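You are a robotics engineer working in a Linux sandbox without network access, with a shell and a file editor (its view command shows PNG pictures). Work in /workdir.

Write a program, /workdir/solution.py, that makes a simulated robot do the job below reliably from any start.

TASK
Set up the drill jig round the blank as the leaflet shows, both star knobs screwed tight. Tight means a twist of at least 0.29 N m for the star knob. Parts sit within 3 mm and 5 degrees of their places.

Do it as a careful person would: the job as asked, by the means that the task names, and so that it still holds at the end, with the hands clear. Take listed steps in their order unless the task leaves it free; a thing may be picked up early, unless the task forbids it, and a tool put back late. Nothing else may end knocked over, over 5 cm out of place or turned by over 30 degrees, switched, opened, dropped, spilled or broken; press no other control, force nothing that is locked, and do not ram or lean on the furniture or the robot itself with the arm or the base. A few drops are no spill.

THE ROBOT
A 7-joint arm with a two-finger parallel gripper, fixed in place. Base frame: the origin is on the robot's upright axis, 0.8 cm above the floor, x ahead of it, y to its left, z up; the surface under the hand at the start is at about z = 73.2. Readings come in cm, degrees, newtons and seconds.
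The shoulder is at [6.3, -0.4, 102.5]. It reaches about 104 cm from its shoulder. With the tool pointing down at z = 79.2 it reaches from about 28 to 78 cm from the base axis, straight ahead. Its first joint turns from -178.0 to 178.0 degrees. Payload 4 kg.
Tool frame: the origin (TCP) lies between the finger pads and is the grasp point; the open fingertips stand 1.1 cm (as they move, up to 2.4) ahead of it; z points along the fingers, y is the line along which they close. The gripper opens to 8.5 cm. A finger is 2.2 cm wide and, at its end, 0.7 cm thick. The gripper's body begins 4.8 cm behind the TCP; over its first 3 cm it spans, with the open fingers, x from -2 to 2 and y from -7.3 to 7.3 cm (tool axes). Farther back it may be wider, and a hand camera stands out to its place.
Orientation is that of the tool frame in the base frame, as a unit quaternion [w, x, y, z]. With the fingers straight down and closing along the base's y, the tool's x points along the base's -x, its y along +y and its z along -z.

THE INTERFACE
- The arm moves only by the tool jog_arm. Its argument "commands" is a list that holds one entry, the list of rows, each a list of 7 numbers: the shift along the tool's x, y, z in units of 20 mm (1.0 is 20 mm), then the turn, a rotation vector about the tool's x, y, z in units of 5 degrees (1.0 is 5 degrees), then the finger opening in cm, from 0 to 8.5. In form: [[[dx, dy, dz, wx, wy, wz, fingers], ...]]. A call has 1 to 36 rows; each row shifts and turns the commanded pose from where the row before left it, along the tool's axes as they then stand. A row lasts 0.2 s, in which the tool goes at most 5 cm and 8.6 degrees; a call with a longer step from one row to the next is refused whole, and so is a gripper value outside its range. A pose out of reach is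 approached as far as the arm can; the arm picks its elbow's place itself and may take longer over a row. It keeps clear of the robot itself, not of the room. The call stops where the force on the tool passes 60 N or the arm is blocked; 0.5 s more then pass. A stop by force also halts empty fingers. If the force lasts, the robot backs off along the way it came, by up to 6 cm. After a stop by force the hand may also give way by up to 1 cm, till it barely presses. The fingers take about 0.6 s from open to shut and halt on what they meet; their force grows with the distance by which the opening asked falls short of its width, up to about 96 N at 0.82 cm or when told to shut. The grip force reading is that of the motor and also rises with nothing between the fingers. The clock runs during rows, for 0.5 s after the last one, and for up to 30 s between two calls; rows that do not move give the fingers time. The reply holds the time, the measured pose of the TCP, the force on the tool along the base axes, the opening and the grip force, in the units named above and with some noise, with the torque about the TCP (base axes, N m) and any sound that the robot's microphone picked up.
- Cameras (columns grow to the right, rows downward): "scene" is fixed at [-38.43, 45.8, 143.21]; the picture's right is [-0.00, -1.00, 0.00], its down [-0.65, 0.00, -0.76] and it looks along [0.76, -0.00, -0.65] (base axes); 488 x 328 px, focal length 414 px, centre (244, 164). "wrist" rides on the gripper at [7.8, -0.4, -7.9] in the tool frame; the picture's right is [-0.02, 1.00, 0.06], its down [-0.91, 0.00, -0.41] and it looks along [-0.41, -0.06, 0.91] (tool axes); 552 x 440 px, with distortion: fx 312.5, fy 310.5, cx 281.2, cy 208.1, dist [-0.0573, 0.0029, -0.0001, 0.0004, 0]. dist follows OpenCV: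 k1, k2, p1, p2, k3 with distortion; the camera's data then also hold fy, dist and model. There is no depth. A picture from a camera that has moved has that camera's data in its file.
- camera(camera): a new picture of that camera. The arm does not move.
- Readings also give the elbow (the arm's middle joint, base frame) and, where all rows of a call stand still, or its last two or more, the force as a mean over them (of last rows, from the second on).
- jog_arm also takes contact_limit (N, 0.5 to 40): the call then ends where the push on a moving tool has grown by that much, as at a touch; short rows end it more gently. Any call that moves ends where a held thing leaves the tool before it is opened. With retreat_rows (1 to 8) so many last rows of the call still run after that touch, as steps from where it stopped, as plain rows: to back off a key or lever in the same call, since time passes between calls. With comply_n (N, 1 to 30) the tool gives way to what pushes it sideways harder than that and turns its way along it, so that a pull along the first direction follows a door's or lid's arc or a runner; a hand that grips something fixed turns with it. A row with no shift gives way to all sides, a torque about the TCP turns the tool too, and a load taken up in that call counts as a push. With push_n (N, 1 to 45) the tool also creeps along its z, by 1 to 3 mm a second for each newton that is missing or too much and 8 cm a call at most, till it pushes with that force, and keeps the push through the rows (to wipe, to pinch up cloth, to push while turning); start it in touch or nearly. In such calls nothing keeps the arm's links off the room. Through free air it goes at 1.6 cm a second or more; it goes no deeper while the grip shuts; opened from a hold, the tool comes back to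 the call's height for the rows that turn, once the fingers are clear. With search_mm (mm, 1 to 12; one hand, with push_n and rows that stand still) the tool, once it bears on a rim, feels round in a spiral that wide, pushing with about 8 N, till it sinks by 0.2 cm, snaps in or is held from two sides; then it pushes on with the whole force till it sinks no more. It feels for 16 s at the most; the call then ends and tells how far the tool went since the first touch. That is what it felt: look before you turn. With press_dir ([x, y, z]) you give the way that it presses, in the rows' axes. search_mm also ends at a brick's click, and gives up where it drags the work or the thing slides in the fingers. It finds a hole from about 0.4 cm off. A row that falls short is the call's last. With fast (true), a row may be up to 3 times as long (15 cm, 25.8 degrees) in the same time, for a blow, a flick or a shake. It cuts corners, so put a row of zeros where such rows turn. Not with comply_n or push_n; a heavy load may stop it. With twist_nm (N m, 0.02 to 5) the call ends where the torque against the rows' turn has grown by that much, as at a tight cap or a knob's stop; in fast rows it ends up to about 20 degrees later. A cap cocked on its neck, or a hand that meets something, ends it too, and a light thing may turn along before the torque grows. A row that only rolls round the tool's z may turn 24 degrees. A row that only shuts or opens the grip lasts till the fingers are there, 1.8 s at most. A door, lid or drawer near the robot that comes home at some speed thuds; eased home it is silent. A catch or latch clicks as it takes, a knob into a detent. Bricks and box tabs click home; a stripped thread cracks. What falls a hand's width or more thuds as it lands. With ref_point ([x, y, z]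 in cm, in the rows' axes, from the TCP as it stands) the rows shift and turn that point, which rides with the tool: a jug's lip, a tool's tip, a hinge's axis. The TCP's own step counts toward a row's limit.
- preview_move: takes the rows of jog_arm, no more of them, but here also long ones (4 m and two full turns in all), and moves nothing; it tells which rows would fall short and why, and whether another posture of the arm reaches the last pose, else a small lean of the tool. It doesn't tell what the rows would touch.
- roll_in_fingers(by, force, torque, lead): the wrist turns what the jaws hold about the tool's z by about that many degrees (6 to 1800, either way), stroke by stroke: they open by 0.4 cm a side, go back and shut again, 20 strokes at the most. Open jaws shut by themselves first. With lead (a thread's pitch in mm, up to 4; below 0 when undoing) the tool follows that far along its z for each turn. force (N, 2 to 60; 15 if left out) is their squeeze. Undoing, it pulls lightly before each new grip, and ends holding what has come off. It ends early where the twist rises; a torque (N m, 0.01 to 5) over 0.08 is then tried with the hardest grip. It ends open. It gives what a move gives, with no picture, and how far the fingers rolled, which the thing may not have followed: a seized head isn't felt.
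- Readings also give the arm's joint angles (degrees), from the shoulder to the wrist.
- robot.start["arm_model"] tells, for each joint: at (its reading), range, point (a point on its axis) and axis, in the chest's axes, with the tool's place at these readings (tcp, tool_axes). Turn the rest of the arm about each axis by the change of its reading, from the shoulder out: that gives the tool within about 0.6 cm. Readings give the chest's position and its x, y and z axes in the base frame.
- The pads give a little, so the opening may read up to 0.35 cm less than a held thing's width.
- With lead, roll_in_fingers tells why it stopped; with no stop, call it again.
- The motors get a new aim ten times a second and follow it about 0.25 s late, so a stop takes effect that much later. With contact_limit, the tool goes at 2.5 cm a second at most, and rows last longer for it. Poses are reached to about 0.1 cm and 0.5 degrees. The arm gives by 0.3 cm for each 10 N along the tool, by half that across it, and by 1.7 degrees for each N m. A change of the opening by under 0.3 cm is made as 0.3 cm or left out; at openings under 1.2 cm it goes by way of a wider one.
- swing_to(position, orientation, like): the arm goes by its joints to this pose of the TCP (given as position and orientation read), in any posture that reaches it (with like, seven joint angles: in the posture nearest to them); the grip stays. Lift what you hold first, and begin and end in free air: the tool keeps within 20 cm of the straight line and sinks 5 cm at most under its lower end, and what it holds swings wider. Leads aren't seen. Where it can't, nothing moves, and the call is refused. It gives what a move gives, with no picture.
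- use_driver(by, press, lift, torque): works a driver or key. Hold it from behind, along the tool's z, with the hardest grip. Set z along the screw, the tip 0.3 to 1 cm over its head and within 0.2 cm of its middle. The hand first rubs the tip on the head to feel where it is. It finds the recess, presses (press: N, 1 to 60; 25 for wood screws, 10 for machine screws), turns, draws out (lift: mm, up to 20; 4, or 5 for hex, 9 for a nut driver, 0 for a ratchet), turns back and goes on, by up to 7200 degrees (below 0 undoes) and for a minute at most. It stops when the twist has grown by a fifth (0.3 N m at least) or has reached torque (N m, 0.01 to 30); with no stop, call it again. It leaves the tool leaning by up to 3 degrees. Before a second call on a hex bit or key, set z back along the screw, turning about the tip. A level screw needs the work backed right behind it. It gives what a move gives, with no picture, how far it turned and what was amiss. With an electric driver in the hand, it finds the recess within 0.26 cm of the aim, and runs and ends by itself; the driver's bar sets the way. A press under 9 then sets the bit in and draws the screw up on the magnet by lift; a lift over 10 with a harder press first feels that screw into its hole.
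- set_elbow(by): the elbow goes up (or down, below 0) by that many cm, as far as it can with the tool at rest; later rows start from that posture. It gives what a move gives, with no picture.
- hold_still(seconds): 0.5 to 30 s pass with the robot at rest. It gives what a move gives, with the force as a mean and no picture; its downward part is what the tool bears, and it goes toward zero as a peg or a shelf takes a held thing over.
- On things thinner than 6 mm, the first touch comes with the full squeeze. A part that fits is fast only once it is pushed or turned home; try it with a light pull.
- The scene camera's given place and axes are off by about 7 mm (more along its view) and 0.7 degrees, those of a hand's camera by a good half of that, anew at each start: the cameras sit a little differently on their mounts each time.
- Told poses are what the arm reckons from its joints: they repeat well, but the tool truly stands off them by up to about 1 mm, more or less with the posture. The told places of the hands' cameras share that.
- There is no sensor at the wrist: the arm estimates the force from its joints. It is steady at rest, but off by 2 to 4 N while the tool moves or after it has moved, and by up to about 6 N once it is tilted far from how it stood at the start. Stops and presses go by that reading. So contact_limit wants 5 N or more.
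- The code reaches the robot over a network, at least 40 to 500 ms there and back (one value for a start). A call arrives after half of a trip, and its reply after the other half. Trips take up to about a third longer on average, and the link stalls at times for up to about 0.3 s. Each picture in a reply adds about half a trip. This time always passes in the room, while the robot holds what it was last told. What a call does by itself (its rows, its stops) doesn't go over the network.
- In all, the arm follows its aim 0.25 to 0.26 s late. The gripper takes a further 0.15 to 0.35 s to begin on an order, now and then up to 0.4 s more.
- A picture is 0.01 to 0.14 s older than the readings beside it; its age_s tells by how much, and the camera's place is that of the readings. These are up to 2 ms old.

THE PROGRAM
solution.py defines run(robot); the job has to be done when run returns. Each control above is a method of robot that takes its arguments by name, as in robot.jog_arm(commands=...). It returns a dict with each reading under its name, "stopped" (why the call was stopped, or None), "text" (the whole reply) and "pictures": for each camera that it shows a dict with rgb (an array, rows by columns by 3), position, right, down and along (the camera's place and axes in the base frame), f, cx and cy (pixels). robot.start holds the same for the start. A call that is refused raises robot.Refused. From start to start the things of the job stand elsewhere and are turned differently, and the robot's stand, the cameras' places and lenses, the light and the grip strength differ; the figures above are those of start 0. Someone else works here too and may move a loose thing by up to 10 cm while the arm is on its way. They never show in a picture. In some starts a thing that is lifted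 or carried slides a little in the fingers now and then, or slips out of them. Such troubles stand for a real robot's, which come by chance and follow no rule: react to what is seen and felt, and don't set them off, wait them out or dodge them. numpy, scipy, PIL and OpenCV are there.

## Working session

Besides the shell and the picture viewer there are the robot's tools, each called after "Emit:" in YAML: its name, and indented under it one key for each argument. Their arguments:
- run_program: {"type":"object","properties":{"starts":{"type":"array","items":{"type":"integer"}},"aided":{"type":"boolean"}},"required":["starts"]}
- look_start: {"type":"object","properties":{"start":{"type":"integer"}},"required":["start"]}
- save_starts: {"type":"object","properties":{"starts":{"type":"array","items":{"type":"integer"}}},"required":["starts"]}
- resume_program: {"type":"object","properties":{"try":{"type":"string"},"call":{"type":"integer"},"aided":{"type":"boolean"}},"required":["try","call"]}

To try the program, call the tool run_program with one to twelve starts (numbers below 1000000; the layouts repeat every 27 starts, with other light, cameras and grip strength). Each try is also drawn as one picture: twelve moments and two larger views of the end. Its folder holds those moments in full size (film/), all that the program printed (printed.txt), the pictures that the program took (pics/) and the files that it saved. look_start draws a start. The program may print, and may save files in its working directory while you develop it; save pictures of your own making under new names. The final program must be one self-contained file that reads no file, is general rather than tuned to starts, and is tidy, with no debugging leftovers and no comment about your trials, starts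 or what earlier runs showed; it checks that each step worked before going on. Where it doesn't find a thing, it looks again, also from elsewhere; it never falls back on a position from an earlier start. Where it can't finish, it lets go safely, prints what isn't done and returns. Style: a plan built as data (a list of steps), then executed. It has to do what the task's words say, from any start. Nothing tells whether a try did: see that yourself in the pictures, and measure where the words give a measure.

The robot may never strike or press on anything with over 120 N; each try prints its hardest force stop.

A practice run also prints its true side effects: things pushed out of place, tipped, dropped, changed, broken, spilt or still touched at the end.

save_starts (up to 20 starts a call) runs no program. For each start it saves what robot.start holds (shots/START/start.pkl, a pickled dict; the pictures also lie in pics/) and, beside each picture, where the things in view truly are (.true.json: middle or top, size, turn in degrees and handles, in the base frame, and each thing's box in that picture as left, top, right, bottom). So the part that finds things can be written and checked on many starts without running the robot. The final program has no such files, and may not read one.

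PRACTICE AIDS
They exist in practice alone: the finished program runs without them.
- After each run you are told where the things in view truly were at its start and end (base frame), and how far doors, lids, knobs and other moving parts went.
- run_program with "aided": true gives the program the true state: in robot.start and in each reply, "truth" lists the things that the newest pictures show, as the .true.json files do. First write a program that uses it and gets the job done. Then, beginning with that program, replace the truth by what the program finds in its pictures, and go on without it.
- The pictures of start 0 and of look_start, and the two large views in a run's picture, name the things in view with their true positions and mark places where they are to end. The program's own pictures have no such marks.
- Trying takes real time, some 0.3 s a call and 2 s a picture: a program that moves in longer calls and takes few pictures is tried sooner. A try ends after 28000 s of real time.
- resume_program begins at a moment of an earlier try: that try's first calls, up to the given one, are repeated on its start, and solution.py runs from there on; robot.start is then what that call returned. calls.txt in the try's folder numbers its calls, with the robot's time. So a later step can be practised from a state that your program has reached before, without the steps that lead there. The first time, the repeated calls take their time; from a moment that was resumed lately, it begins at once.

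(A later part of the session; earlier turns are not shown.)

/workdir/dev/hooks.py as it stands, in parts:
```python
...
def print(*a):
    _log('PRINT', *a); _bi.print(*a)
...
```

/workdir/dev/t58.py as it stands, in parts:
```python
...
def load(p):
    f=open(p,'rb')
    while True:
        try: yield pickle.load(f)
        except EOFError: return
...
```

```bash
cd /workdir; python3 -c "
import json
for s in (262,264):
    for f in ('scene','wrist'):
        d=json.load(open(f'shots/{s}/pics/000_{f}.true.json'))
        L=d if isinstance(d,list) else d.get('things',d)
        for t in (L if isinstance(L,list) else [dict(name=k,**v) for k,v in L.items()]):
            if any(k in str(t.get('name')) for k in ('base','pin','blank','plate')): print(s,f,{k:v for k,v in t.items() if k!='box'})
"; grep -n "find_jig" runs/030_start264/log.txt
```

```text
262 scene {'name': 'jig base', 'centre': [40.8, 44.8, 77.1], 'size': [21.2, 8.5, 6.9], 'yaw': -45.0, 'tilt': 0, 'foot_top_z': [73.6, 80.5]}
262 scene {'name': 'locating pin', 'centre': [55.6, 15.5, 75.2], 'size': [1.7, 1.7, 3.1], 'yaw': 85.0, 'tilt': 0, 'foot_top_z': [73.6, 76.7]}
262 scene {'name': 'locating pin', 'centre': [29.3, 76.8, 75.2], 'size': [1.7, 1.7, 3.1], 'yaw': -121.0, 'tilt': 0, 'foot_top_z': [73.6, 76.7]}
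262 scene {'name': 'aluminium blank', 'centre': [24.5, 66.1, 74.2], 'size': [12.9, 5.1, 1.1], 'yaw': -29.0, 'tilt': 0, 'foot_top_z': [73.6, 74.8]}
262 scene {'name': 'bush plate', 'centre': [30.7, 35.8, 75.2], 'size': [20.1, 3.8, 0.9], 'yaw': -40.0, 'tilt': 0, 'foot_top_z': [74.8, 75.7]}
262 wrist {'name': 'jig base', 'centre': [40.8, 44.8, 77.1], 'size': [21.2, 8.5, 6.9], 'yaw': -45.0, 'tilt': 0, 'foot_top_z': [73.6, 80.5]}
262 wrist {'name': 'locating pin', 'centre': [55.6, 15.5, 75.2], 'size': [1.7, 1.7, 3.1], 'yaw': 85.0, 'tilt': 0, 'foot_top_z': [73.6, 76.7]}
262 wrist {'name': 'locating pin', 'centre': [29.3, 76.8, 75.2], 'size': [1.7, 1.7, 3.1], 'yaw': -121.0, 'tilt': 0, 'foot_top_z': [73.6, 76.7]}
262 wrist {'name': 'aluminium blank', 'centre': [24.5, 66.1, 74.2], 'size': [12.9, 5.1, 1.1], 'yaw': -29.0, 'tilt': 0, 'foot_top_z': [73.6, 74.8]}
262 wrist {'name': 'bush plate', 'centre': [30.7, 35.8, 75.2], 'size': [20.1, 3.8, 0.9], 'yaw': -40.0, 'tilt': 0, 'foot_top_z': [74.8, 75.7]}
264 scene {'name': 'jig base', 'centre': [51.4, 40.3, 78.1], 'size': [21.9, 8.8, 7.2], 'yaw': -58.0, 'tilt': 0, 'foot_top_z': [74.6, 81.7]}
264 scene {'name': 'locating pin', 'centre': [23.9, 61.3, 76.2], 'size': [1.7, 1.7, 3.2], 'yaw': -124.0, 'tilt': 0, 'foot_top_z': [74.6, 77.8]}
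264 scene {'name': 'locating pin', 'centre': [25.6, 58.4, 76.2], 'size': [1.7, 1.7, 3.2], 'yaw': 50.0, 'tilt': 0, 'foot_top_z': [74.6, 77.8]}
264 scene {'name': 'aluminium blank', 'centre': [35.6, 63.5, 75.1], 'size': [13.3, 5.3, 1.2], 'yaw': 123.0, 'tilt': 0, 'foot_top_z': [74.6, 75.7]}
264 scene {'name': 'bush plate', 'centre': [38.3, 33.7, 76.3], 'size': [20.8, 3.9, 1.0], 'yaw': 127.0, 'tilt': 0, 'foot_top_z': [75.8, 76.8]}
264 wrist {'name': 'jig base', 'centre': [51.4, 40.3, 78.1], 'size': [21.9, 8.8, 7.2], 'yaw': -58.0, 'tilt': 0, 'foot_top_z': [74.6, 81.7]}
264 wrist {'name': 'locating pin', 'centre': [23.9, 61.3, 76.2], 'size': [1.7, 1.7, 3.2], 'yaw': -124.0, 'tilt': 0, 'foot_top_z': [74.6, 77.8]}
264 wrist {'name': 'locating pin', 'centre': [25.6, 58.4, 76.2], 'size': [1.7, 1.7, 3.2], 'yaw': 50.0, 'tilt': 0, 'foot_top_z': [74.6, 77.8]}
264 wrist {'name': 'aluminium blank', 'centre': [35.6, 63.5, 75.1], 'size': [13.3, 5.3, 1.2], 'yaw': 123.0, 'tilt': 0, 'foot_top_z': [74.6, 75.7]}
264 wrist {'name': 'bush plate', 'centre': [38.3, 33.7, 76.3], 'size': [20.8, 3.9, 1.0], 'yaw': 127.0, 'tilt': 0, 'foot_top_z': [75.8, 76.8]}
16:  find_jig => None <jig base [51.34 40.35 74.55] y122.2 t0.0 m0.97> s0.983 [-0.02  0.27 -0.31  0.45 -0.4   0.42]
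```

```bash
cd /workdir; cat src/a_head.py
```

```text
"""Set up the drill jig round the blank as the leaflet shows, both star knobs screwed tight.

The hand camera is calibrated on the jig base, the table is surveyed, and each step of PLAN is
then fetched, aligned by sight, put in by feel and checked. Units: cm, degrees, N.
"""
from contextlib import suppress
from copy import copy
from dataclasses import dataclass, replace
from functools import cache, cached_property
from itertools import combinations, product

import cv2
import numpy as np
from scipy import ndimage
from scipy.optimize import least_squares
from scipy.spatial.transform import Rotation


@dataclass(frozen=True, eq=False)
class Kind:
    """A part's shape at scale 1; z counts up from its foot."""
    name: str
    tints: tuple        # the ranges of its face's colour, see tint()
    face: float         # height of its broad top face
    drums: tuple = ()   # upright cylinders: x, radius, foot, top
    block: tuple = ()   # length, width, height
    holes: tuple = ()   # in the face: x, y, radius
    lobes: float = 0    # depth of the six notches round the last drum
    width: float = 0    # between the pads
    low: float = 0      # how far down the fingertips reach
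    rest: float = 0     # the height of the stand that it may be kept on

    @property
    def head(self):
        """Its widest drum."""
        return max(self.drums, key=lambda drum: drum[1])


BLUE = ((-2, -.2), (-2, -.1), (-2, 2))
RED = ((.6, 3), (-.4, 3), (-2, 2))
ORANGE = ((.35, .8), (.3, 3), (-.2, 2))
GOLD = ((0, .45), (.4, 4), (-.6, 2))
STEEL = ((-.15, .15), (-.15, .15), (-.4, 2))
DARK = ((-.15, .15), (-.2, .15), (-3, .1))
BLACK = ((-.15, .15), (-.2, .15), (-3, -.65))

BASE = Kind("jig base", BLUE, 1.8, ((-9, .5, 1.8, 7.3), (9, .5, 1.8, 7.3)), (22.4, 9, 1.8),
            ((-5.6, 0, .565), (5.6, 0, .565), (0, -1.7, .565), (0, 1.7, .565)))
BUTTON = Kind("rest button", BLACK, 2.3, ((0, .46, 0, 1.1), (0, .885, 1.1, 2.3)),
              width=1.78, low=1.4)
PIN = Kind("locating pin", STEEL, 2.3, ((0, .48, 0, 1.1), (0, .885, 1.1, 2.3), (0, .38, 2.3, 3.25)),
           width=1.78, low=1.4)
BLANK = Kind("blank", STEEL, 1.2, block=(13.6, 5.4, 1.2), holes=((-5.6, 0, .425), (5.6, 0, .425)),
             width=5.4, low=.25)
SPACER = Kind("spacer", STEEL, 3, ((0, 1.1, 0, 3),), holes=((0, 0, .55),), width=2.2, low=1.4)
PLATE = Kind("bush plate", ORANGE, 1, block=(21.2, 4, 1),
             holes=((-9, 0, .545), (-4.2, 0, .785), (-1.4, 0, .935),
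                    (1.4, 0, .935), (4.2, 0, .785), (9, 0, .545)), width=4, low=.2, rest=1.15)
GOLD_BUSH = Kind("gold bush", GOLD, 2.3, ((0, .73, 0, 1.2), (0, 1.05, 1.2, 2.3)),
                 holes=((0, 0, .28),), width=2.08, low=1.5)
BLACK_BUSH = Kind("black bush", BLACK, 2.3, ((0, .88, 0, 1.2), (0, 1.2, 1.2, 2.3)),
                  holes=((0, 0, .45),), width=2.38, low=1.5)
WASHER = Kind("washer", DARK, .5, ((0, 1.4, 0, .5),), holes=((0, 0, .53),), width=2.8, low=-.2, rest=1.5)
KNOB = Kind("star knob", RED, 2.9, ((0, 1, 0, 1.75), (0, 2.03, 1.75, 2.9)), lobes=.33,
            width=3.96, low=1.55)


@dataclass(frozen=True, eq=False)
class Step:
    """One part put in its place, in the frame of the base at scale 1."""
    panel: int          # the leaflet's picture
    kind: Kind
    seat: tuple         # where the part's foot ends
    entry: float        # how far above the seat it first meets its hole, pin or stud
    press_fit: bool = False
    screw: bool = False

    @property
    def clear(self):
        """How far above the seat it is brought, which allows for its having slid down in the fingers."""
        return self.entry + max(1, self.kind.face - self.kind.low)


PLAN = [
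    Step(2, BUTTON, (0, 1.7, .7), 1.1),
    Step(2, BUTTON, (0, -1.7, .7), 1.1),
    Step(3, PIN, (-5.6, 0, .7), 1.1, press_fit=True),
    Step(3, PIN, (5.6, 0, .7), 1.1, press_fit=True),
    Step(4, BLANK, (0, 0, 3), 1),
    Step(5, SPACER, (-9, 0, 1.8), 5.5),
    Step(5, SPACER, (9, 0, 1.8), 5.5),
    Step(6, PLATE, (0, 0, 4.8), 2.5),
    Step(7, GOLD_BUSH, (-4.2, 0, 4.6), 1.2),
    Step(7, GOLD_BUSH, (4.2, 0, 4.6), 1.2),
    Step(7, BLACK_BUSH, (-1.4, 0, 4.6), 1.2),
    Step(7, BLACK_BUSH, (1.4, 0, 4.6), 1.2),
    Step(8, WASHER, (-9, 0, 5.8), 1.5),
    Step(8, WASHER, (9, 0, 5.8), 1.5),
    Step(9, KNOB, (-9, 0, 6.3), 1, screw=True),
    Step(9, KNOB, (9, 0, 6.3), 1, screw=True),
]

TABLE_GUESS = 74.0      # only aims the first pictures
WIDE = 8.5              # the gripper's full opening
BEVEL = .04             # by which a round face looks smaller than its drum
CHAMFER = .89, .89, 1.085   # scales the star's rim to the edge that shows on its near side
SNUG, TIGHT = .08, .29  # twists of a knob, N m
DOUBT = .3              # allowed for the error of a twist that is felt only once
STEADY = 48             # the hardest grip in which a twist reads steadily
PITCH = 1.5             # of the studs' thread, mm
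UP = np.array([0., 0., 1.])


class Trouble(Exception):
    """A step did not go as it should."""


# ---------------------------------------------------------------- geometry

def wrap(angle, period=360):
    return (angle + period / 2) % period - period / 2


def turn(vector):
    return Rotation.from_rotvec(vector, degrees=True).as_matrix()


def rot_z(angle):
    c, s = np.cos(np.radians(angle)), np.sin(np.radians(angle))
    return np.array([[c, -s, 0], [s, c, 0], [0, 0, 1]])


def arccos(cosine):
    return np.degrees(np.arccos(np.clip(cosine, -1, 1)))


def heading(vector):
    return np.degrees(np.arctan2(vector[1], vector[0]))


def norm(vectors):
    return np.linalg.norm(vectors, axis=-1)


def tip_reach(opening):
    """How far the fingertips stand ahead of the TCP."""
    return 1.1 + 5.5 * (np.sqrt(1 - ((opening / 2 - .5) / 5.715) ** 2) - .754)


def ring(centre, radius, lobes=0.):
    """Points of a level circle, each followed by its tangent."""
    a = np.linspace(0, 2 * np.pi, int(12 + 24 * radius), endpoint=False)
    out = np.stack([np.cos(a), np.sin(a), 0 * a], 1)
    r = radius - lobes * (1 - np.cos(6 * a[:, None])) / 2
    along = r * np.cross(UP, out) - 3 * lobes * np.sin(6 * a[:, None]) * out
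    return np.hstack([centre + r * out, along / norm(along)[:, None]])


def segment(a, b, gap=.3):
    """Points of a straight edge, each followed by its tangent."""
    a, b = np.array(a, float), np.array(b, float)
    count = max(2, int(norm(b - a) / gap))
    share = (np.arange(count)[:, None] + 1) / (count + 1)
    return np.hstack([a + (b - a) * share, np.tile((b - a) / norm(b - a), (count, 1))])


def slab(start, way, low, high):
    """Where lines enter and leave the space between two planes."""
    way = np.where(np.abs(way) < 1e-9, 1e-9, way)
    a, b = (low - start) / way, (high - start) / way
    return np.minimum(a, b), np.maximum(a, b)


@dataclass
class Pose:
    """A place and attitude of the tool."""
    at: np.ndarray
    axes: np.ndarray

    def world(self, points):
        return self.at + points @ self.axes.T

    def local(self, points):
        return (points - self.at) @ self.axes

    def raised(self, height):
        return Pose(self.at + height * UP, self.axes)

    def backed(self, distance):
        return Pose(self.at - distance * self.axes[:, 2], self.axes)

    def take(self, body):
        """A body of the room in the tool's frame."""
        return replace(body, at=self.local(body.at), axes=self.axes.T @ body.axes)

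    def carry(self, body):
        """A body of the tool's frame in the room."""
        return replace(body, at=self.world(body.at), axes=self.axes @ body.axes)


@dataclass(eq=False)
class Body:
    """A part at some place."""
    kind: Kind
    at: np.ndarray
    axes: np.ndarray
    scale: float
    match: float = 0.       # the share of its outline that the pictures confirm
    endwise: bool = False   # whether the fingers take it by its two ends
    play: float = 1.3       # between it and the open fingers
    marks: tuple = ()       # edges of the parts that ride on it

    @property
    def yaw(self):
        return heading(self.axes[:, 0])

    @property
    def tip(self):
        """Its angle from upright."""
        return round(arccos(self.axes[2, 2]), 1)

    @property
    def size(self):
        """How far it reaches from its middle."""
        return norm(self.skin() - self.middle).max()

    @property
    def top(self):
        return self.world(self.kind.face * UP)

    @property
    def middle(self):
        return self.world(self.kind.face / 2 * UP)

    @property
    def width(self):
        return (self.kind.drums[-1][-1] if self.endwise else self.kind.width) * self.scale

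    @property
    def opening(self):
        """The opening of the fingers that go round it."""
        return self.width + self.play

    def world(self, points):
        return self.at + self.scale * np.asarray(points, float) @ self.axes.T

    def local(self, points):
        return (points - self.at) @ self.axes / self.scale

    def posed(self, middle, axes):
        return replace(self, at=middle - self.scale * self.kind.face / 2 * axes[:, 2], axes=axes)

    def flipped(self):
        """The body turned end for end about its head."""
        _, _, foot, top = self.kind.head
        return replace(self, at=self.world((foot + top) * UP), axes=self.axes * [1, -1, -1])

    def moved(self, change, frame):
        """The body shifted, turned about the middle of its face and scaled, in a frame's axes."""
        axes, scale = turn(frame @ change[3:6]) @ self.axes, self.scale + change[6]
        at = self.top + frame @ change[:3] - scale * self.kind.face * axes[:, 2]
        return replace(self, at=at, axes=axes, scale=scale)

    def face_edges(self):
        kind = self.kind
        edges = [ring((x, y, kind.face), r) for x, y, r in kind.holes]
        edges += [ring((x, 0, top), r - BEVEL, kind.lobes) for x, r, _, top in kind.drums if top == kind.face]
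        if kind.block:
            corners = np.array([[-.5, -.5, 1], [.5, -.5, 1], [.5, .5, 1], [-.5, .5, 1]]) * kind.block
            edges += [segment(corners[i - 1], corners[i], .5) for i in range(4)]
        return np.vstack(edges)

    def skin(self):
        """Points on its edges and broad faces, in the room."""
        kind = self.kind
        points = [ring((x, 0, z), r)[::2, :3] for x, r, foot, top in kind.drums
                  for z in np.linspace(foot, top, 2 + int((top - foot) / 1.8))]
        if kind.block:
            length, width, height = kind.block
            points.append(list(product(np.linspace(-length / 2, length / 2, int(1.3 * length)),
                                       np.linspace(-width / 2, width / 2, int(1.3 * width)), (0, height))))
        return self.world(np.vstack(points))

    def outline(self, eye):
        """The edges that show from an eye point, in the body's own frame."""
        edges = [self.face_edges(), *self.marks]
        if self.kind.lobes and norm(self.local(eye)[:2]) > 3:
            edges[0][edges[0][:, :2] @ self.local(eye)[:2] > 0, :3] *= CHAMFER
        if not self.kind.block:
            edges += [ring((0, 0, 0), r) for _, _, r in self.kind.holes]
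        for x, r, foot, top in () if self.kind.block else self.kind.drums:
            lobes = self.kind.lobes if top == self.kind.face else 0
            edges.append(ring((x, 0, top if top > self.kind.face else foot), r, lobes))
            sight = self.local(eye) - [x, 0, 0]
            if norm(sight[:2]) > 3 * r and not lobes:
                for side in (-1, 1):
                    out = r * rot_z(heading(sight) + side * np.degrees(np.arccos(r / norm(sight[:2]))))[:, 0]
                    edges.append(segment(out + [x, 0, foot], out + [x, 0, top], .2))
        edges = np.vstack(edges)
        rays = self.local(eye) - edges[:, :3]
        spread = np.diff(np.cumsum(norm(np.cross(rays, edges[:, 3:])) / norm(rays)).round(), prepend=0) > 0
        return edges[spread & ~self.hides(self.world(edges[:, :3]), eye, -.02)]

    def hides(self, points, eye, margin):
        """Which points the body, widened by a margin, hides from an eye point."""
        start = self.local(points)
        way = self.local(eye) - start
        hidden = np.zeros(len(start), bool)
        if self.kind.block:
            size, grown = np.array(self.kind.block), [margin, margin, -.02]
            near, far = slab(start, way, size * [-.5, -.5, 0] - grown, size * [.5, .5, 1] + grown)
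            hidden |= np.maximum(near.max(1), 0) < np.minimum(far.min(1), 1)
        for x, r, foot, top in self.kind.drums:
            r += margin - (self.kind.lobes if margin < 0 and top == self.kind.face else 0)
            flat, speed = start[:, :2] - [x, 0], (way[:, :2] ** 2).sum(1) + 1e-9
            closest = -(flat * way[:, :2]).sum(1) / speed
            half = np.sqrt(np.maximum(closest ** 2 - ((flat ** 2).sum(1) - r * r) / speed, 0))
            near, far = slab(start[:, 2], way[:, 2], foot + .02, top - .02)
            hidden |= np.maximum(near, closest - half).clip(0) < np.minimum(far, closest + half).clip(None, 1)
        return hidden

    def distance(self, points):
        """How far points lie outside the body."""
        p = self.local(points)
        gaps = [np.maximum(norm(p[..., :2] - [x, 0]) - r, np.maximum(p[..., 2] - top, foot - p[..., 2]))
                for x, r, foot, top in self.kind.drums]
        if self.kind.block:
            half = np.array(self.kind.block) / 2
            gaps.append((np.abs(p - half * UP) - half).max(-1))
        return self.scale * np.min(gaps, 0)

    def cuts(self, other):
        """Whether another body lies partly inside this one, other than in a hole."""
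        points = other.skin()
        inside = self.distance(points) < -.35
        for x, y, r in self.kind.holes:
            inside &= norm(self.local(points)[:, :2] - [x, y]) > r + .2
        return inside.sum() > 3 or norm(self.middle - other.middle) < .8


@dataclass
class Leaflet:
    """The leaflet's wedge: x points behind its lower edge, y along it from the middle."""
    at: np.ndarray
    axes: np.ndarray
    half: float

    def grid(self, ups, sides):
        """Points on its face, which leans back."""
        return self.at + np.array([[[.51 * up, side, .86 * up] for side in sides] for up in ups]) @ self.axes.T

    @cached_property
    def points(self):
        """Points all over its face and its two side walls."""
        face = self.grid(np.arange(0, 34, 1.3), np.linspace(-self.half, self.half, 34))
        walls = [edge - drop * UP for edge in face[:, [0, -1]] for drop in np.arange(.7, edge[0, 2] - self.at[2], .7)]
        return np.vstack([*face, *walls])
```

```bash
cd /workdir; sed -n 1,330p src/b_vision.py
```

```text
# ---------------------------------------------------------------- pictures

def tool_pose(reading):
    w, x, y, z = reading["orientation"]
    return Pose(np.array(reading["position"], float), Rotation.from_quat([x, y, z, w]).as_matrix())


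def camera_pose(picture):
    axes = np.array([picture["right"], picture["down"], picture["along"]]).T
    return np.array(picture["position"], float), Rotation.from_matrix(axes).as_matrix()


def lookup(plane, pixels):
    columns, rows = (pixels[..., i].round().clip(0, plane.shape[1 - i] - 1).astype(int) for i in (0, 1))
    return plane[rows, columns]


def edge_vectors(image):
    """A picture's edges as vectors of their doubled angle, up to 1 long."""
    dx, dy = (cv2.Sobel(image, cv2.CV_32F, i, 1 - i, scale=1 / 8) for i in (1, 0))
    xx, yy, xy = (np.einsum("ijk,ijk->ij", a, b) for a, b in ((dx, dx), (dy, dy), (dx, dy)))
    return np.stack([xx - yy, 2 * xy]) / (xx + yy + 50)


def correlate(field, offsets, tangents):
    """For each cell of a field of edge vectors: how well an outline round it fits."""
    half = int(np.abs(offsets).max()) + 1
    columns, rows = (offsets + half).round().astype(int).T
    doubled, score = 2 * np.radians(heading(tangents.T) + 90), 0
    for plane, values in zip(field, (np.cos(doubled), np.sin(doubled))):
        kernel = np.zeros((2 * half + 1,) * 2, np.float32)
        np.add.at(kernel, (rows, columns), values / len(offsets))
        score = score + cv2.filter2D(plane, -1, kernel, borderType=cv2.BORDER_CONSTANT)
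    return score


class Mount:
    """The hand camera's told place on the tool, and its error (shift, turn) in the camera's axes."""

    def __init__(self, reading, picture):
        tool, (eye, axes) = tool_pose(reading), camera_pose(picture)
        self.at, self.axes = tool.local(eye), tool.axes.T @ axes
        self.set_error(np.zeros(6))

    def set_error(self, error):
        self.error, self.twist = error, turn(error[3:])


class View:
    """A picture with its camera; with a mount, one of the hand camera."""

    def __init__(self, picture, mount=None, opening=WIDE):
        self.image = cv2.GaussianBlur(np.asarray(picture["rgb"], np.float32), (0, 0), .8)
        self.focal = np.array([picture["f"], picture.get("fy", picture["f"])])
        self.centre = np.array([picture["cx"], picture["cy"]])
        self.lens = picture.get("dist", np.zeros(5))
        self.told_eye, self.told_axes = camera_pose(picture)
        self.mount, self.opening = mount, opening
        self.clear = np.zeros(self.image.shape[:2], np.uint8)
        self.clear[3:-3, 3:-3] = 1
        if mount:
            axes = self.told_axes @ mount.axes.T
            self.tool = Pose(self.told_eye - axes @ mount.at, axes)
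            self.mask_fingers()

    def mask(self, points):
        """Ignore the part of the picture that a convex thing covers."""
        cv2.fillConvexPoly(self.clear, cv2.convexHull(self.project(points).round().astype(np.int32)), 0)

    def without(self, bodies):
        view = copy(self)
        view.clear = self.clear.copy()
        for body in bodies:
            view.mask(body.skin())
        view.clear = cv2.erode(view.clear, np.ones((9, 9)))
        return view

    def mask_fingers(self):
        pad, tip = self.opening / 2, tip_reach(self.opening)
        slack = .1 if self.mount.error.any() else .6
        for side in (-1, 1):
            for half, thick, near, far in ((1.1, 1.2, 0, -4), (2, 3.2, -3.8, -8)):
                box = np.array([[x * (half + slack), side * y, tip + z] for x in (-1, 1)
                                for y in (pad - slack, pad + thick + slack) for z in (near + slack, far)])
                self.mask(self.tool.world(box))

    @cached_property
    def edges(self):
        return edge_vectors(self.image) * self.clear

    @property
    def eye(self):
        return self.told_eye + self.told_axes @ self.mount.error[:3] if self.mount else self.told_eye

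    def project(self, points):
        axes = self.told_axes @ self.mount.twist if self.mount else self.told_axes
        p = (points - self.eye) @ axes
        depth = np.maximum(p[..., 2], .5)
        x, y = p[..., 0] / depth, p[..., 1] / depth
        k1, k2, p1, p2, k3 = self.lens
        r2 = np.minimum(x * x + y * y, 2.5)
        gain = 1 + r2 * (k1 + r2 * (k2 + r2 * k3)) + 2 * (p1 * y + p2 * x)
        return np.stack([x * gain + p2 * r2, y * gain + p1 * r2], -1) * self.focal + self.centre

    def sees(self, pixels):
        """Whether pixels lie in the picture and are not masked."""
        return lookup(self.clear, pixels) > 0

    def colours(self, pixels):
        return cv2.remap(self.image, pixels.astype(np.float32), None, cv2.INTER_CUBIC,
                         borderMode=cv2.BORDER_REPLICATE)

    def sample(self, points):
        """The colours of those points that are in sight."""
        pixels = self.project(points)
        return self.colours(pixels[None])[0][self.sees(pixels)]

    def seek_edges(self, points, tangents, reach):
        """For each edge point: its pixel, normal, distance to the picture's edge and that edge's weight."""
        pixels = self.project(points)
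        along = self.project(points + .01 * tangents) - pixels
        normals = along[:, ::-1] * [1, -1] / (norm(along)[:, None] + 1e-12)
        steps = np.arange(-reach - 1.5, reach + 1.51, .5)
        profile = self.colours(pixels[:, None] + normals[:, None] * steps[:, None])
        slope = norm(profile[:, 2:] - profile[:, :-2])
        before, here, after, steps = slope[:, :-2], slope[:, 1:-1], slope[:, 2:], steps[2:-2]
        peak = (here >= before) & (here > after)
        best = (peak * np.sqrt(here) * np.exp(-.5 * (steps / reach) ** 2)).argmax(1)
        before, here, after, peak = (a[np.arange(len(best)), best] for a in (before, here, after, peak))
        offset = steps[best] + .25 * peak * (before - after) / np.minimum(before - 2 * here + after, -1e-6)
        return pixels, normals, offset, peak * np.clip((here - 2) / 8, 0, 1)

    def finger_edges(self):
        """The pale side faces of the open fingers, as marks that are fixed to the tool."""
        edges, pad = [], self.opening / 2
        for side in (-1, 1):
            edges += [segment((1.1, side * (pad + y), -2), (1.1, side * (pad + y), .6)) for y in (.16, .68)]
            edges += [segment((1.1, side * (pad + .2), .75), (1.1, side * (pad + .64), .75), .1),
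                      segment((1.1, side * (pad - .12), .75), (-1.1, side * (pad - .12), .75))]
        edges = np.vstack(edges)
        return self.tool.world(edges[:, :3]), edges[:, 3:] @ self.tool.axes.T


def fit(body, views, slack, reaches=(5, 3, 2), others=(), frame=np.eye(3), mount=None):
    """Move a body till its outline lies on the pictures' edges.

    slack tells how far it may shift (3), turn (3) and scale (1). Other bodies may hide it.
    With a mount, the camera's error is fitted too.
    """
    slack = np.concatenate([slack, np.zeros(7 - len(slack)), np.full(6, .7 if mount else 0.)])
    free, change = np.flatnonzero(slack), np.zeros(13)
    error, match = mount.error if mount else None, 0.

    def apply(trial):
        if mount:
            mount.set_error(error + trial[7:])
        return body.moved(trial, frame)

    def pixels_of(trial):
        moved = apply(trial)
        return np.vstack([v.project(moved.world(p) if rides else p) for v, p, rides in marks])

    for reach in reaches:
        now, marks, found = apply(change), [], []
        for view in views:
            edges = now.outline(view.eye)
            points = now.world(edges[:, :3])
            seen = view.sees(view.project(points))
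            for other in others:
                seen &= ~other.hides(points, view.eye, .12)
            if seen.sum() >= 12:
                marks.append((view, edges[seen, :3], True))
                found.append(view.seek_edges(points[seen], edges[seen, 3:] @ now.axes.T, reach))
            if mount:
                points, tangents = view.finger_edges()
                marks.append((view, points, False))
                found.append(view.seek_edges(points, tangents, reach))
        if not found:
            return replace(body, match=0.)
        pixels, normals, offsets, strengths = (np.concatenate(part) for part in zip(*found))
        slopes = np.stack([((pixels_of(change + 1e-4 * np.eye(13)[i]) - pixels) * normals).sum(1) / 1e-4
                           for i in free], 1)
        step = np.zeros(len(free))
        for i in range(1, 9):
            weights = .3 * strengths / (1 + ((offsets - slopes @ step) / max(.5, reach / i)) ** 2)
            step = np.linalg.solve(slopes.T @ (slopes * weights[:, None]) + np.diag(slack[free] ** -2.),
                                   slopes.T @ (weights * offsets) - change[free] / slack[free] ** 2)
        change[free] += step
        match = np.mean(strengths * np.clip(1.35 - .65 * np.abs(offsets - slopes @ step), 0, 1))
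    return replace(apply(change), match=match)


class Chart:
    """A level grid onto which pictures are laid, as if seen from straight above."""

    def __init__(self, centre, axes, depth, breadth, cell):
        xs, ys = np.meshgrid(np.arange(-depth, depth, cell), np.arange(-breadth, breadth, cell))
        self.points = np.dstack([xs, ys]) @ axes[:, :2].T + [*centre[:2], 0]
        self.axes, self.cell = axes, cell

    def place(self, column, row, height):
        return self.points[0, 0] + self.axes @ [column * self.cell, row * self.cell, height]

    def lay(self, view, height):
        pixels = view.project(self.points + height * UP)
        return view.colours(pixels), view.sees(pixels)

    def edge_field(self, views, height):
        """The edges that the views agree on at a height."""
        laid = [self.lay(view, height) for view in views]
        count = np.maximum(sum(seen for _, seen in laid), 1.5)
        return (sum(edge_vectors(image) * seen for image, seen in laid) / count).astype(np.float32)

    def match_face(self, field, body, yaws):
        """For each cell: how well a body's face fits the edge field there, and at which yaw."""
        edges = body.face_edges() * body.scale / self.cell
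        best, best_yaw = np.full(field.shape[1:], -1.), np.zeros(field.shape[1:])
        for yaw in yaws:
            score = correlate(field, edges[:, :3] @ rot_z(yaw)[:2].T, edges[:, 3:] @ rot_z(yaw)[:2].T)
            best_yaw[score > best] = yaw + heading(self.axes[:, 0])
            best = np.maximum(best, score)
        return best, best_yaw


# ---------------------------------------------------------------- finding things

def spot_base(view, chart, height):
    """The broadest blue patch of a picture as a base with its face at a height, or None."""
    image, seen = chart.lay(view, height)
    blueness = -tint(image)[..., :2].sum(-1) * seen
    deepest = ndimage.uniform_filter(blueness, int(5 / chart.cell)).max()
    patch = blueness > max(.1, .35 * deepest)
    depth = ndimage.distance_transform_edt(ndimage.binary_closing(patch, iterations=int(.9 / chart.cell)))
    if depth.max() * chart.cell < 2.5:
        return None
    labels, _ = ndimage.label(depth * chart.cell > 1)
    cells = np.argwhere(labels == labels.flat[depth.argmax()])[:, ::-1]
    (column, row), sides, angle = cv2.minAreaRect(cells.astype(np.float32))
    scale = (max(sides) * chart.cell + 2) / BASE.block[0]
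    axes = chart.axes @ rot_z(angle + (90 if sides[1] > sides[0] else 0))
    return Body(BASE, chart.place(column, row, height - scale * BASE.face), axes, scale)


def outline_base(view, near):
    """The bare base in one picture of the hand camera, taken to be as high as a guess, or None."""
    rough = spot_base(view, Chart(near, np.eye(3), 25, 25, .15), near[2])
    if rough is None:
        return None
    slack = [1, 1, 0, .5, .5, 4, .08]
    tries = [fit(rough.moved(np.array([x, 0, 0, 0, 0, 0, -abs(x) / 11]), rough.axes), [view], slack, (12, 7, 4, 2))
             for x in (0, -.8, .8)]
    best = max(tries, key=lambda body: body.match)
    return best if best.match > .7 else None


def calibrate(mount, sights):
    """Find the camera's error and the base from (view, base as that view alone shows it) pairs."""
    marks = np.array([[x, y, BASE.face] for x in (-9, 0, 9) for y in (-4, 4)])
    first = replace(sights[0][1], axes=rot_z(sights[0][1].yaw))
    targets = [view.project(base.world(marks * ([1, 1, 1] if base.axes[:, 0] @ first.axes[:, 0] > 0 else [-1, -1, 1])))
               for view, base in sights]

    def apply(x):
        mount.set_error(x[5:])
        return first.moved(np.array([*x[:3], 0, 0, *x[3:5]]), np.eye(3))

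    def misses(x):
        points = apply(x).world(marks)
        return np.concatenate([(view.project(points) - target).ravel()
                               for (view, _), target in zip(sights, targets)] + [x[5:]])

    base = apply(least_squares(misses, np.zeros(11), loss="soft_l1", x_scale="jac").x)
    return fit(base, [view for view, _ in sights], [1, 1, 1, 0, 0, 2, .05], (5, 4, 3, 2), mount=mount)


def find_leaflet(views, base, outward):
    """Find the leaflet behind the base by the steps from table to white at its lower edge and its sides."""
    def rise(grid):
        """The mean step in whiteness at each inner column of a grid of points."""
        white = np.ma.stack([np.ma.array(np.log(view.colours(pixels).min(-1).clip(0) + 20), mask=~view.sees(pixels))
                             for view in views for pixels in [view.project(grid)]])
        steps = (white[..., 2:] - white[..., :-2]).clip(-.6, .6).mean(0).filled(0).mean(0)
        return np.pad(ndimage.uniform_filter1d(steps, 3), 1)

    def lower_edge(yaw):
        chart, height = Chart(base.at + 16 * rot_z(yaw)[:, 0], rot_z(yaw), 13, 17, .2), base.at[2] + .8
        steps = rise(chart.points[::3] + height * UP)
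        return steps.max(), yaw, chart.place(steps.argmax(), len(chart.points) / 2, height)

    yaw = max(map(lower_edge, outward + np.arange(-45, 46, 2.5)))[1]
    strength, yaw, foot = max(map(lower_edge, yaw + np.arange(-2, 2.1, .5)))
    if strength < .12:
        return None
    sides = np.arange(-36, 36, .2)
    steps = rise(Leaflet(foot, rot_z(yaw), 0).grid(np.arange(.5, 10, .5), sides))
    pairs = (steps[:, None] - steps) * (np.abs(sides - sides[:, None] - 43) < 6)
    right, left = sides[list(np.unravel_index(pairs.argmax(), pairs.shape))]
    return Leaflet(foot + rot_z(yaw)[:, 1] * (right + left) / 2, rot_z(yaw), (left - right) / 2)


def tint(colours):
    """Logarithms of red to green, of green to blue and of the brightness."""
    colours = colours.clip(0) + 8
    logs = np.log(colours)
    return np.stack([logs[..., 0] - logs[..., 1], logs[..., 1] - logs[..., 2], np.log(colours.mean(-1))], -1)


class Table:
    """The table's colour, taken round the base, and the rectangle that this colour fills."""

    def __init__(self, views, chart, base):
        def stretch(axis):
            """The most votes that a stretch along an axis gathers, and its two ends."""
            order = np.argsort(points @ axis)
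            sums = np.cumsum(votes[order])
            return np.ptp(sums), *points[order[[sums.argmin(), sums.argmax()]]] @ axis

        spots = np.vstack([base.world(ring(np.zeros(3), r)[:, :3] * [2, 1, 1]) for r in (7.5, 8.5)])
        self.tint = np.median(tint(np.vstack([view.sample(spots) for view in views])), 0)[:2]
        laid = (chart.lay(view, base.at[2]) for view in views)
        votes = sum(seen * (self.shows(tint(image)) - .5) for image, seen in laid)
        points, votes = chart.points[::3, ::3].reshape(-1, 3), votes[::3, ::3].ravel().clip(-.15, .5)
        fits = {yaw: np.array([stretch(axis) for axis in rot_z(yaw).T[:2]])
                for yaw in heading(chart.axes[:, 0]) + np.arange(-15, 15, .5)}
        yaw = max(fits, key=lambda yaw: fits[yaw][:, 0].sum())
        _, low, high = fits[yaw].T
        self.axes, self.half = rot_z(yaw), (high - low) / 2
        self.at = self.axes @ [*low + self.half, base.at[2]]

    def shows(self, tints):
```

```bash
cd /workdir; cat dev/replay.py | head -80; ls dev/*.py | tr '\n' ' '; cat dev/hooks.py | head -120; for r in runs/02[4-7]_* runs/030_*; do [ -f $r/log.txt ] && echo "$(basename $r) $(grep -h 'find_jig' $r/log.txt | sed 's/.*\] y/y/')"; done | awk '{print $1,$4,$5}' | sort -k2 | head -12
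```

```text
# offline replay of a recorded run: R=records(dir); views(dir) gives (call number, View, truth)
exec(open('/workdir/dev/common.py').read())
def records(d):
    f=open(d+'/log.pkl','rb'); R=[]
    while True:
        try: R.append(pickle.load(f))
        except Exception: return R
def dec(o):
    o=dict(o); o['pictures']={c:{**p,'rgb':cv2.imdecode(p['rgb'],1)} for c,p in o.get('pictures',{}).items()}; return o
def pic(R,n): return dec(R[n][2])['pictures']['wrist']['rgb'][...,::-1].copy()
if __name__=='__main__' and len(sys.argv)>2 and sys.argv[0].endswith('replay.py'):
    ims=[]; cache={}
    for a in sys.argv[2:]:
        d,ns=a.split(':'); R=cache.setdefault(d,records(glob.glob('/workdir/runs/%s_start%s'%tuple(d.split('/')))[0]))
        for n in ns.split(','):
            im=pic(R,int(n)); cv2.putText(im,d+':'+n,(5,20),0,.7,(0,255,0),2); ims.append(im)
    c=min(len(ims),int(sys.argv[1])); ims+=[0*ims[0]]*(-len(ims)%c); im=np.vstack([np.hstack(ims[i:i+c]) for i in range(0,len(ims),c)])
    k=min(1,1500/im.shape[1]); cv2.imwrite('/tmp/a.png',cv2.resize(im,None,fx=k,fy=k,interpolation=cv2.INTER_AREA))
def load(run):
    """mount, base, leaflet, {call: View}, {call: truth} of a recorded run"""
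    R=records('/workdir/runs/%s_start%s'%tuple(run.split('/'))); st=dec(R[0][2]); m=Mount(st,st['pictures']['wrist']); P={}; T={}
    for i,(n,k,o) in enumerate(R):
        op=o.get('opening',None) if 'opening' in o else op
        if n=='camera' and k['camera']=='wrist': P[i]=(dec(o)['pictures']['wrist'],op); T[i]=o.get('truth')
    b=spot_base(View(st['pictures']['scene']),Chart([6,0],np.eye(3),100,100,.3),75.8); ks=list(P)
    V=[View(P[i][0],m,P[i][1]) for i in ks[:6]]
    base=calibrate(m,[s for s in [(v,outline_base(v,b.top)) for v in V] if s[1]])
    lf=find_leaflet(V,base,heading(base.at-[6,0,0]))
    class Lazy(dict):
        def __missing__(s,i): v=View(P[i][0],m,P[i][1]); v.mask(lf.points); v.rgb=P[i][0]['rgb']; return v
    Z=Lazy(); return m,base,lf,Table([Z[k] for k in ks[6:14]],Chart(lf.at-10*lf.axes[:,0],lf.axes,30,46,.12),base),ks,Z,T,R
def crop(v,c,size=48,out=140,bodies=()):
    p=v.project(np.array(c)); im=cv2.resize(cv2.getRectSubPix(v.rgb,(size,size),tuple(map(float,p))),(out,out),interpolation=cv2.INTER_CUBIC)[...,::-1].copy()
    for b,col in zip(bodies,((0,255,0),(255,0,255),(255,255,0))):
        for q in v.project(b.world(b.outline(v.eye)[:,:3])): cv2.circle(im,tuple(((q-p)*out/size+out/2).round().astype(int).tolist()),1,col,-1)
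    return im
def sheet(rows):
    w=max(len(r) for r in rows); z=0*[r for r in rows if r][0][0]
    cv2.imwrite('/tmp/a.png',np.vstack([np.hstack(r+[z]*(w-len(r))) for r in rows]))
def fallen(run,file='fallen'):
    d=pickle.load(open('/workdir/dev/%s.pkl'%file,'rb'))[run]; m=Mount(d['start'],d['start']['pictures']['wrist']); m.set_error(d['err']); lf=Leaflet(*d['lf']); V=[]
    for p in d['P']: v=View(p,m,8.5); v.mask(lf.points); v.rgb=p['rgb']; V.append(v)
    return Body(BASE,*d['base']),lf,Table(V[:8],Chart(lf.at-10*lf.axes[:,0],lf.axes,30,46,.12),Body(BASE,*d['base'])),V[:8],V[8:],d['T']
def mosaic(chart,views,z):
    lay=[chart.lay(v,z) for v in views]; w=np.array([b/(1+norm((chart.points-v.eye)[...,:2])) for (a,b),v in zip(lay,views)]).argmax(0)
    return np.take_along_axis(np.array([a*b[...,None] for a,b in lay]),w[None,...,None],0)[0].clip(0,255).astype(np.uint8)[...,::-1].copy()
def bench_of(run):
    """a Fitter on a kinematic stand-in with the bench as the run's first survey saw it (cached)"""
    import hashlib; m,base,lf,table,ks,Z,T,R=load(run); V=[Z[k] for k in ks[6:14]]; chart=Chart(lf.at-10*lf.axes[:,0],lf.axes,30,46,.12)
    fn='/tmp/parts_%s.pkl'%run.replace('/','_'); K={k.name:k for k in NAME.values()}
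    if not os.path.exists(fn): pickle.dump([(b.kind.name,b.at,b.axes,b.scale,b.match) for b in find_parts(V,chart,base,table,[s.kind for s in PLAN])],open(fn,'wb'))
    r,f=make(int(run.split('/')[1])%27); b=f.bench; b.base,b.leaflet,b.table=base,lf,table; b.loose=[Body(K[n],*a) for n,*a in pickle.load(open(fn,'rb'))]
    b.clutter=find_clutter(V,chart,[base]+b.loose,table); return r,f,V,chart
dev/basic.py dev/common.py dev/ed.py dev/fake.py dev/final_028.py dev/hooks.py dev/leafstat.py dev/mont.py dev/pics.py dev/replay.py dev/t1.py dev/t10.py dev/t11.py dev/t12.py dev/t13.py dev/t13b.py dev/t14.py dev/t15.py dev/t16.py dev/t17.py dev/t18.py dev/t2.py dev/t20.py dev/t21.py dev/t22.py dev/t23.py dev/t24.py dev/t25.py dev/t26.py dev/t27.py dev/t28.py dev/t29.py dev/t3.py dev/t30.py dev/t31.py dev/t32.py dev/t33.py dev/t34.py dev/t35.py dev/t36.py dev/t37.py dev/t38.py dev/t39.py dev/t4.py dev/t40.py dev/t41.py dev/t42.py dev/t43.py dev/t44.py dev/t45.py dev/t46.py dev/t47.py dev/t48.py dev/t49.py dev/t5.py dev/t50.py dev/t51.py dev/t52.py dev/t53.py dev/t54.py dev/t55.py dev/t56.py dev/t57.py dev/t58.py dev/t59.py dev/t5a.py dev/t5b.py dev/t6.py dev/t60.py dev/t61.py dev/t62.py dev/t63.py dev/t64.py dev/t65.py dev/t66.py dev/t67.py dev/t68.py dev/t69.py dev/t6b.py dev/t6c.py dev/t7.py dev/t70.py dev/t71.py dev/t8.py dev/t8b.py dev/t9.py dev/tr.py dev/v0.py dev/x1.py dev/x2.py dev/x3.py dev/x4.py dev/x5.py dev/x6.py dev/x7.py dev/x8.py dev/x9.py 

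# ---- DEV HOOKS (not part of the final file)
import pickle as _pk, traceback as _tb, builtins as _bi
np.set_printoptions(precision=2, suppress=True, linewidth=220)
_LOG = {}
def _log(*a):
    if 'txt' not in _LOG: _LOG['txt'] = open(_LOG.get('name', 'log.txt'), 'w')
    _bi.print(*a, file=_LOG['txt'], flush=True)
def print(*a):
    _log('PRINT', *a); _bi.print(*a)
def _s(x):
    if isinstance(x, Body): return '<%s %s y%.1f t%.1f m%.2f>' % (x.kind.name, x.at, x.yaw, np.degrees(np.arccos(np.clip(x.axes[2, 2], -1, 1))), x.match)
    if isinstance(x, Pose): return '<%s %s>' % (x.at, hand_angles(x.axes))
    if isinstance(x, Step): return '#%d:%s' % (PLAN.index(x), x.kind.name)
    if isinstance(x, View): return 'view'
    if isinstance(x, float): return '%.2f' % x
    if isinstance(x, tuple) and len(x) == 2: return '%.2f%s' % (x[0], 'D' * bool(x[1]))
    return str(x)[:80]
class _Rec:
    def __init__(s, robot, save=True):
        s._r, s.start, s.Refused, s._n, s._p = robot, robot.start, robot.Refused, 0, 0
        s._f = open('log.pkl', 'wb') if save else None
        s._dump('start', {}, robot.start)
    def _dump(s, name, k, o):
        if not s._f: return
        o = dict(o); o['pictures'] = {c: {**p, 'rgb': cv2.imencode('.png', np.asarray(p['rgb']))[1]} for c, p in o.get('pictures', {}).items()}
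        _pk.dump((name, k, o), s._f); s._f.flush()
    def __getattr__(s, name):
        def call(**k):
            o = getattr(s._r, name)(**k); s._n += 1; s._dump(name, k, o)
            opt = {a: b for a, b in k.items() if a not in ('commands', 'press_dir')}
            if name == 'camera':
                s._p += 1; _log('    %d pic %d' % (s._n, s._p)); _LOG['truth'] = o.get('truth')
            elif 'position' in o:
                _LOG['truth'] = o.get('truth') or _LOG.get('truth')
                r = k['commands'][0] if 'commands' in k else [[0]]
                _log('    %d t%.0f %s n%d g%.1f %s -> %s F%s M%s op%.2f/%.0f %s' % (s._n, o['t'], name[:4], len(r), r[-1][-1], opt or '', _s(tool_pose(o)), np.round(o['wrist_force']), np.array(o['moment']), o['opening'], o['grasp_force'], (o['stopped'] or '')[-90:]), o.get('fingers rolled', ''), 'SHORT' * ('out of reach' in o['text']), 'J%s' % np.round(o['joint angles']).astype(int))
            else: _log('    %d %s %s' % (s._n, name, o['text'][:300]))
            return o
        return call
def _trace(cls, name, after=None):
    f = getattr(cls, name, None)
    if not f: return
    def g(self, *a, **k):
        if not after: _log(name, *map(_s, a))
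        r = f(self, *a, **k)
        if after: _log(' ', name, *map(_s, a), '=>', _s(r), after(self, r))
        return r
    setattr(cls, name, g)
def _true(b):
    T = _LOG.get('truth')
    if not T or b is None: return ''
    t = min(T, key=lambda t: norm(b.middle - t['centre']) + 5 * (t['name'].split()[-1] != b.kind.name.split()[-1]))
    return 'TRUE %s err %s tilt %s yaw %s' % (t['name'], np.array([*(b.middle - t['centre'])[:2], b.at[2] - t['foot_top_z'][0]]), t.get('tilt'), t.get('yaw'))
for _n in ('attempt', 'pick', 'drag', 'set_down', 'insert', 'tighten', 'let_go'): _trace(Fitter, _n)
_trace(Fitter, 'see_held', lambda s, r: _s(s.arm.held) + _s(s.arm.pose.carry(s.arm.held)) + _true(s.arm.pose.carry(s.arm.held)))
_trace(Fitter, 'close_on', lambda s, r: _s(s.arm.held))
_trace(Fitter, 'proud', lambda s, r: _true(s.bench.seat([p for p in PLAN if p not in s.bench.done][0])) if len(s.bench.done) < len(PLAN) else '')
_trace(Fitter, 'press', lambda s, r: _true(s.bench.seat([p for p in PLAN if p not in s.bench.done][0])))
_trace(Fitter, 'check_tip', lambda s, r: 'tip %.3f' % (s.arm.opening / s.bench.base.scale))
_trace(Fitter, 'start_thread', lambda s, r: '')
_trace(Fitter, 'wrench', lambda s, r: '')
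_trace(Bench, 'inspect', lambda s, r: _true(r))
_trace(Bench, 'refind', lambda s, r: _true(r))
_trace(Bench, 'track_jig', lambda s, r: _s(s.base) + _true(s.base))
_trace(Bench, 'see_jig', lambda s, r: _true(r))
_trace(Bench, 'survey', lambda s, r: '\n     ' + '\n     '.join(map(_s, s.loose)))
_trace(Bench, 'find_jig', lambda s, r: '%s s%.3f %s' % (_s(s.base), s.base.scale, s.arm.mount.error))
_run = run
def run(robot, save=True):
    try: _run(_Rec(robot, save))
    except Exception: print(_tb.format_exc()[-700:])
_POS = {'0': [39.4, 28.9, 103.8], '1': [31.2, 37.5, 105.8], '2': [-3.3, 44.7, 102.3], '3': [7.6, 36.9, 107.6], '4': [47.5, 9.5, 102.1], '5': [46.0, 2.4, 107.0], '6': [45.2, 8.4, 106.9], '7': [22.9, 39.8, 102.1], '8': [26.0, 37.8, 107.2], '9': [43.8, 32.1, 105.5], '10': [12.0, 48.9, 101.2], '11': [42.6, 7.9, 109.2], '12': [-1.8, 45.9, 101.8], '13': [49.1, -19.6, 102.4], '14': [-7.7, 45.3, 99.7], '15': [-8.9, 45.1, 100.9], '16': [26.7, 37.5, 108.1], '17': [45.5, 29.6, 106.4], '18': [42.3, 8.8, 106.5], '19': [44.8, 10.3, 106.0], '20': [11.0, 40.8, 99.5], '21': [13.8, 46.4, 104.8], '22': [40.4, 22.0, 109.4], '23': [19.3, 37.6, 105.3], '24': [45.8, 5.2, 103.5], '25': [17.5, 42.5, 108.3], '26': [10.9, 36.0, 110.3], '27': [35.8, 28.9, 101.9], '28': [16.4, 43.0, 108.3], '29': [33.7, 30.1, 100.2], '30': [15.2, 43.5, 104.3], '31': [45.8, 4.4, 106.1], '32': [48.3, 7.4, 102.3], '33': [45.7, 4.6, 106.2]}
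def _which(robot):
    k = min(_POS, key=lambda k: norm(np.array(_POS[k]) - robot.start['position']))
    return int(k) if norm(np.array(_POS[k]) - robot.start['position']) < .2 else -1
030_start262 m0.89> s0.955
026_start244 m0.94> s1.072
024_start201 m0.95> s0.973
027_start241 m0.96> s0.967
026_start225 m0.96> s0.977
024_start210 m0.96> s0.981
030_start270 m0.97> s0.935
024_start209 m0.97> s0.956
027_start246 m0.97> s0.966
030_start268 m0.97> s0.966
027_start240 m0.97> s0.974
025_start223 m0.97> s0.979
```

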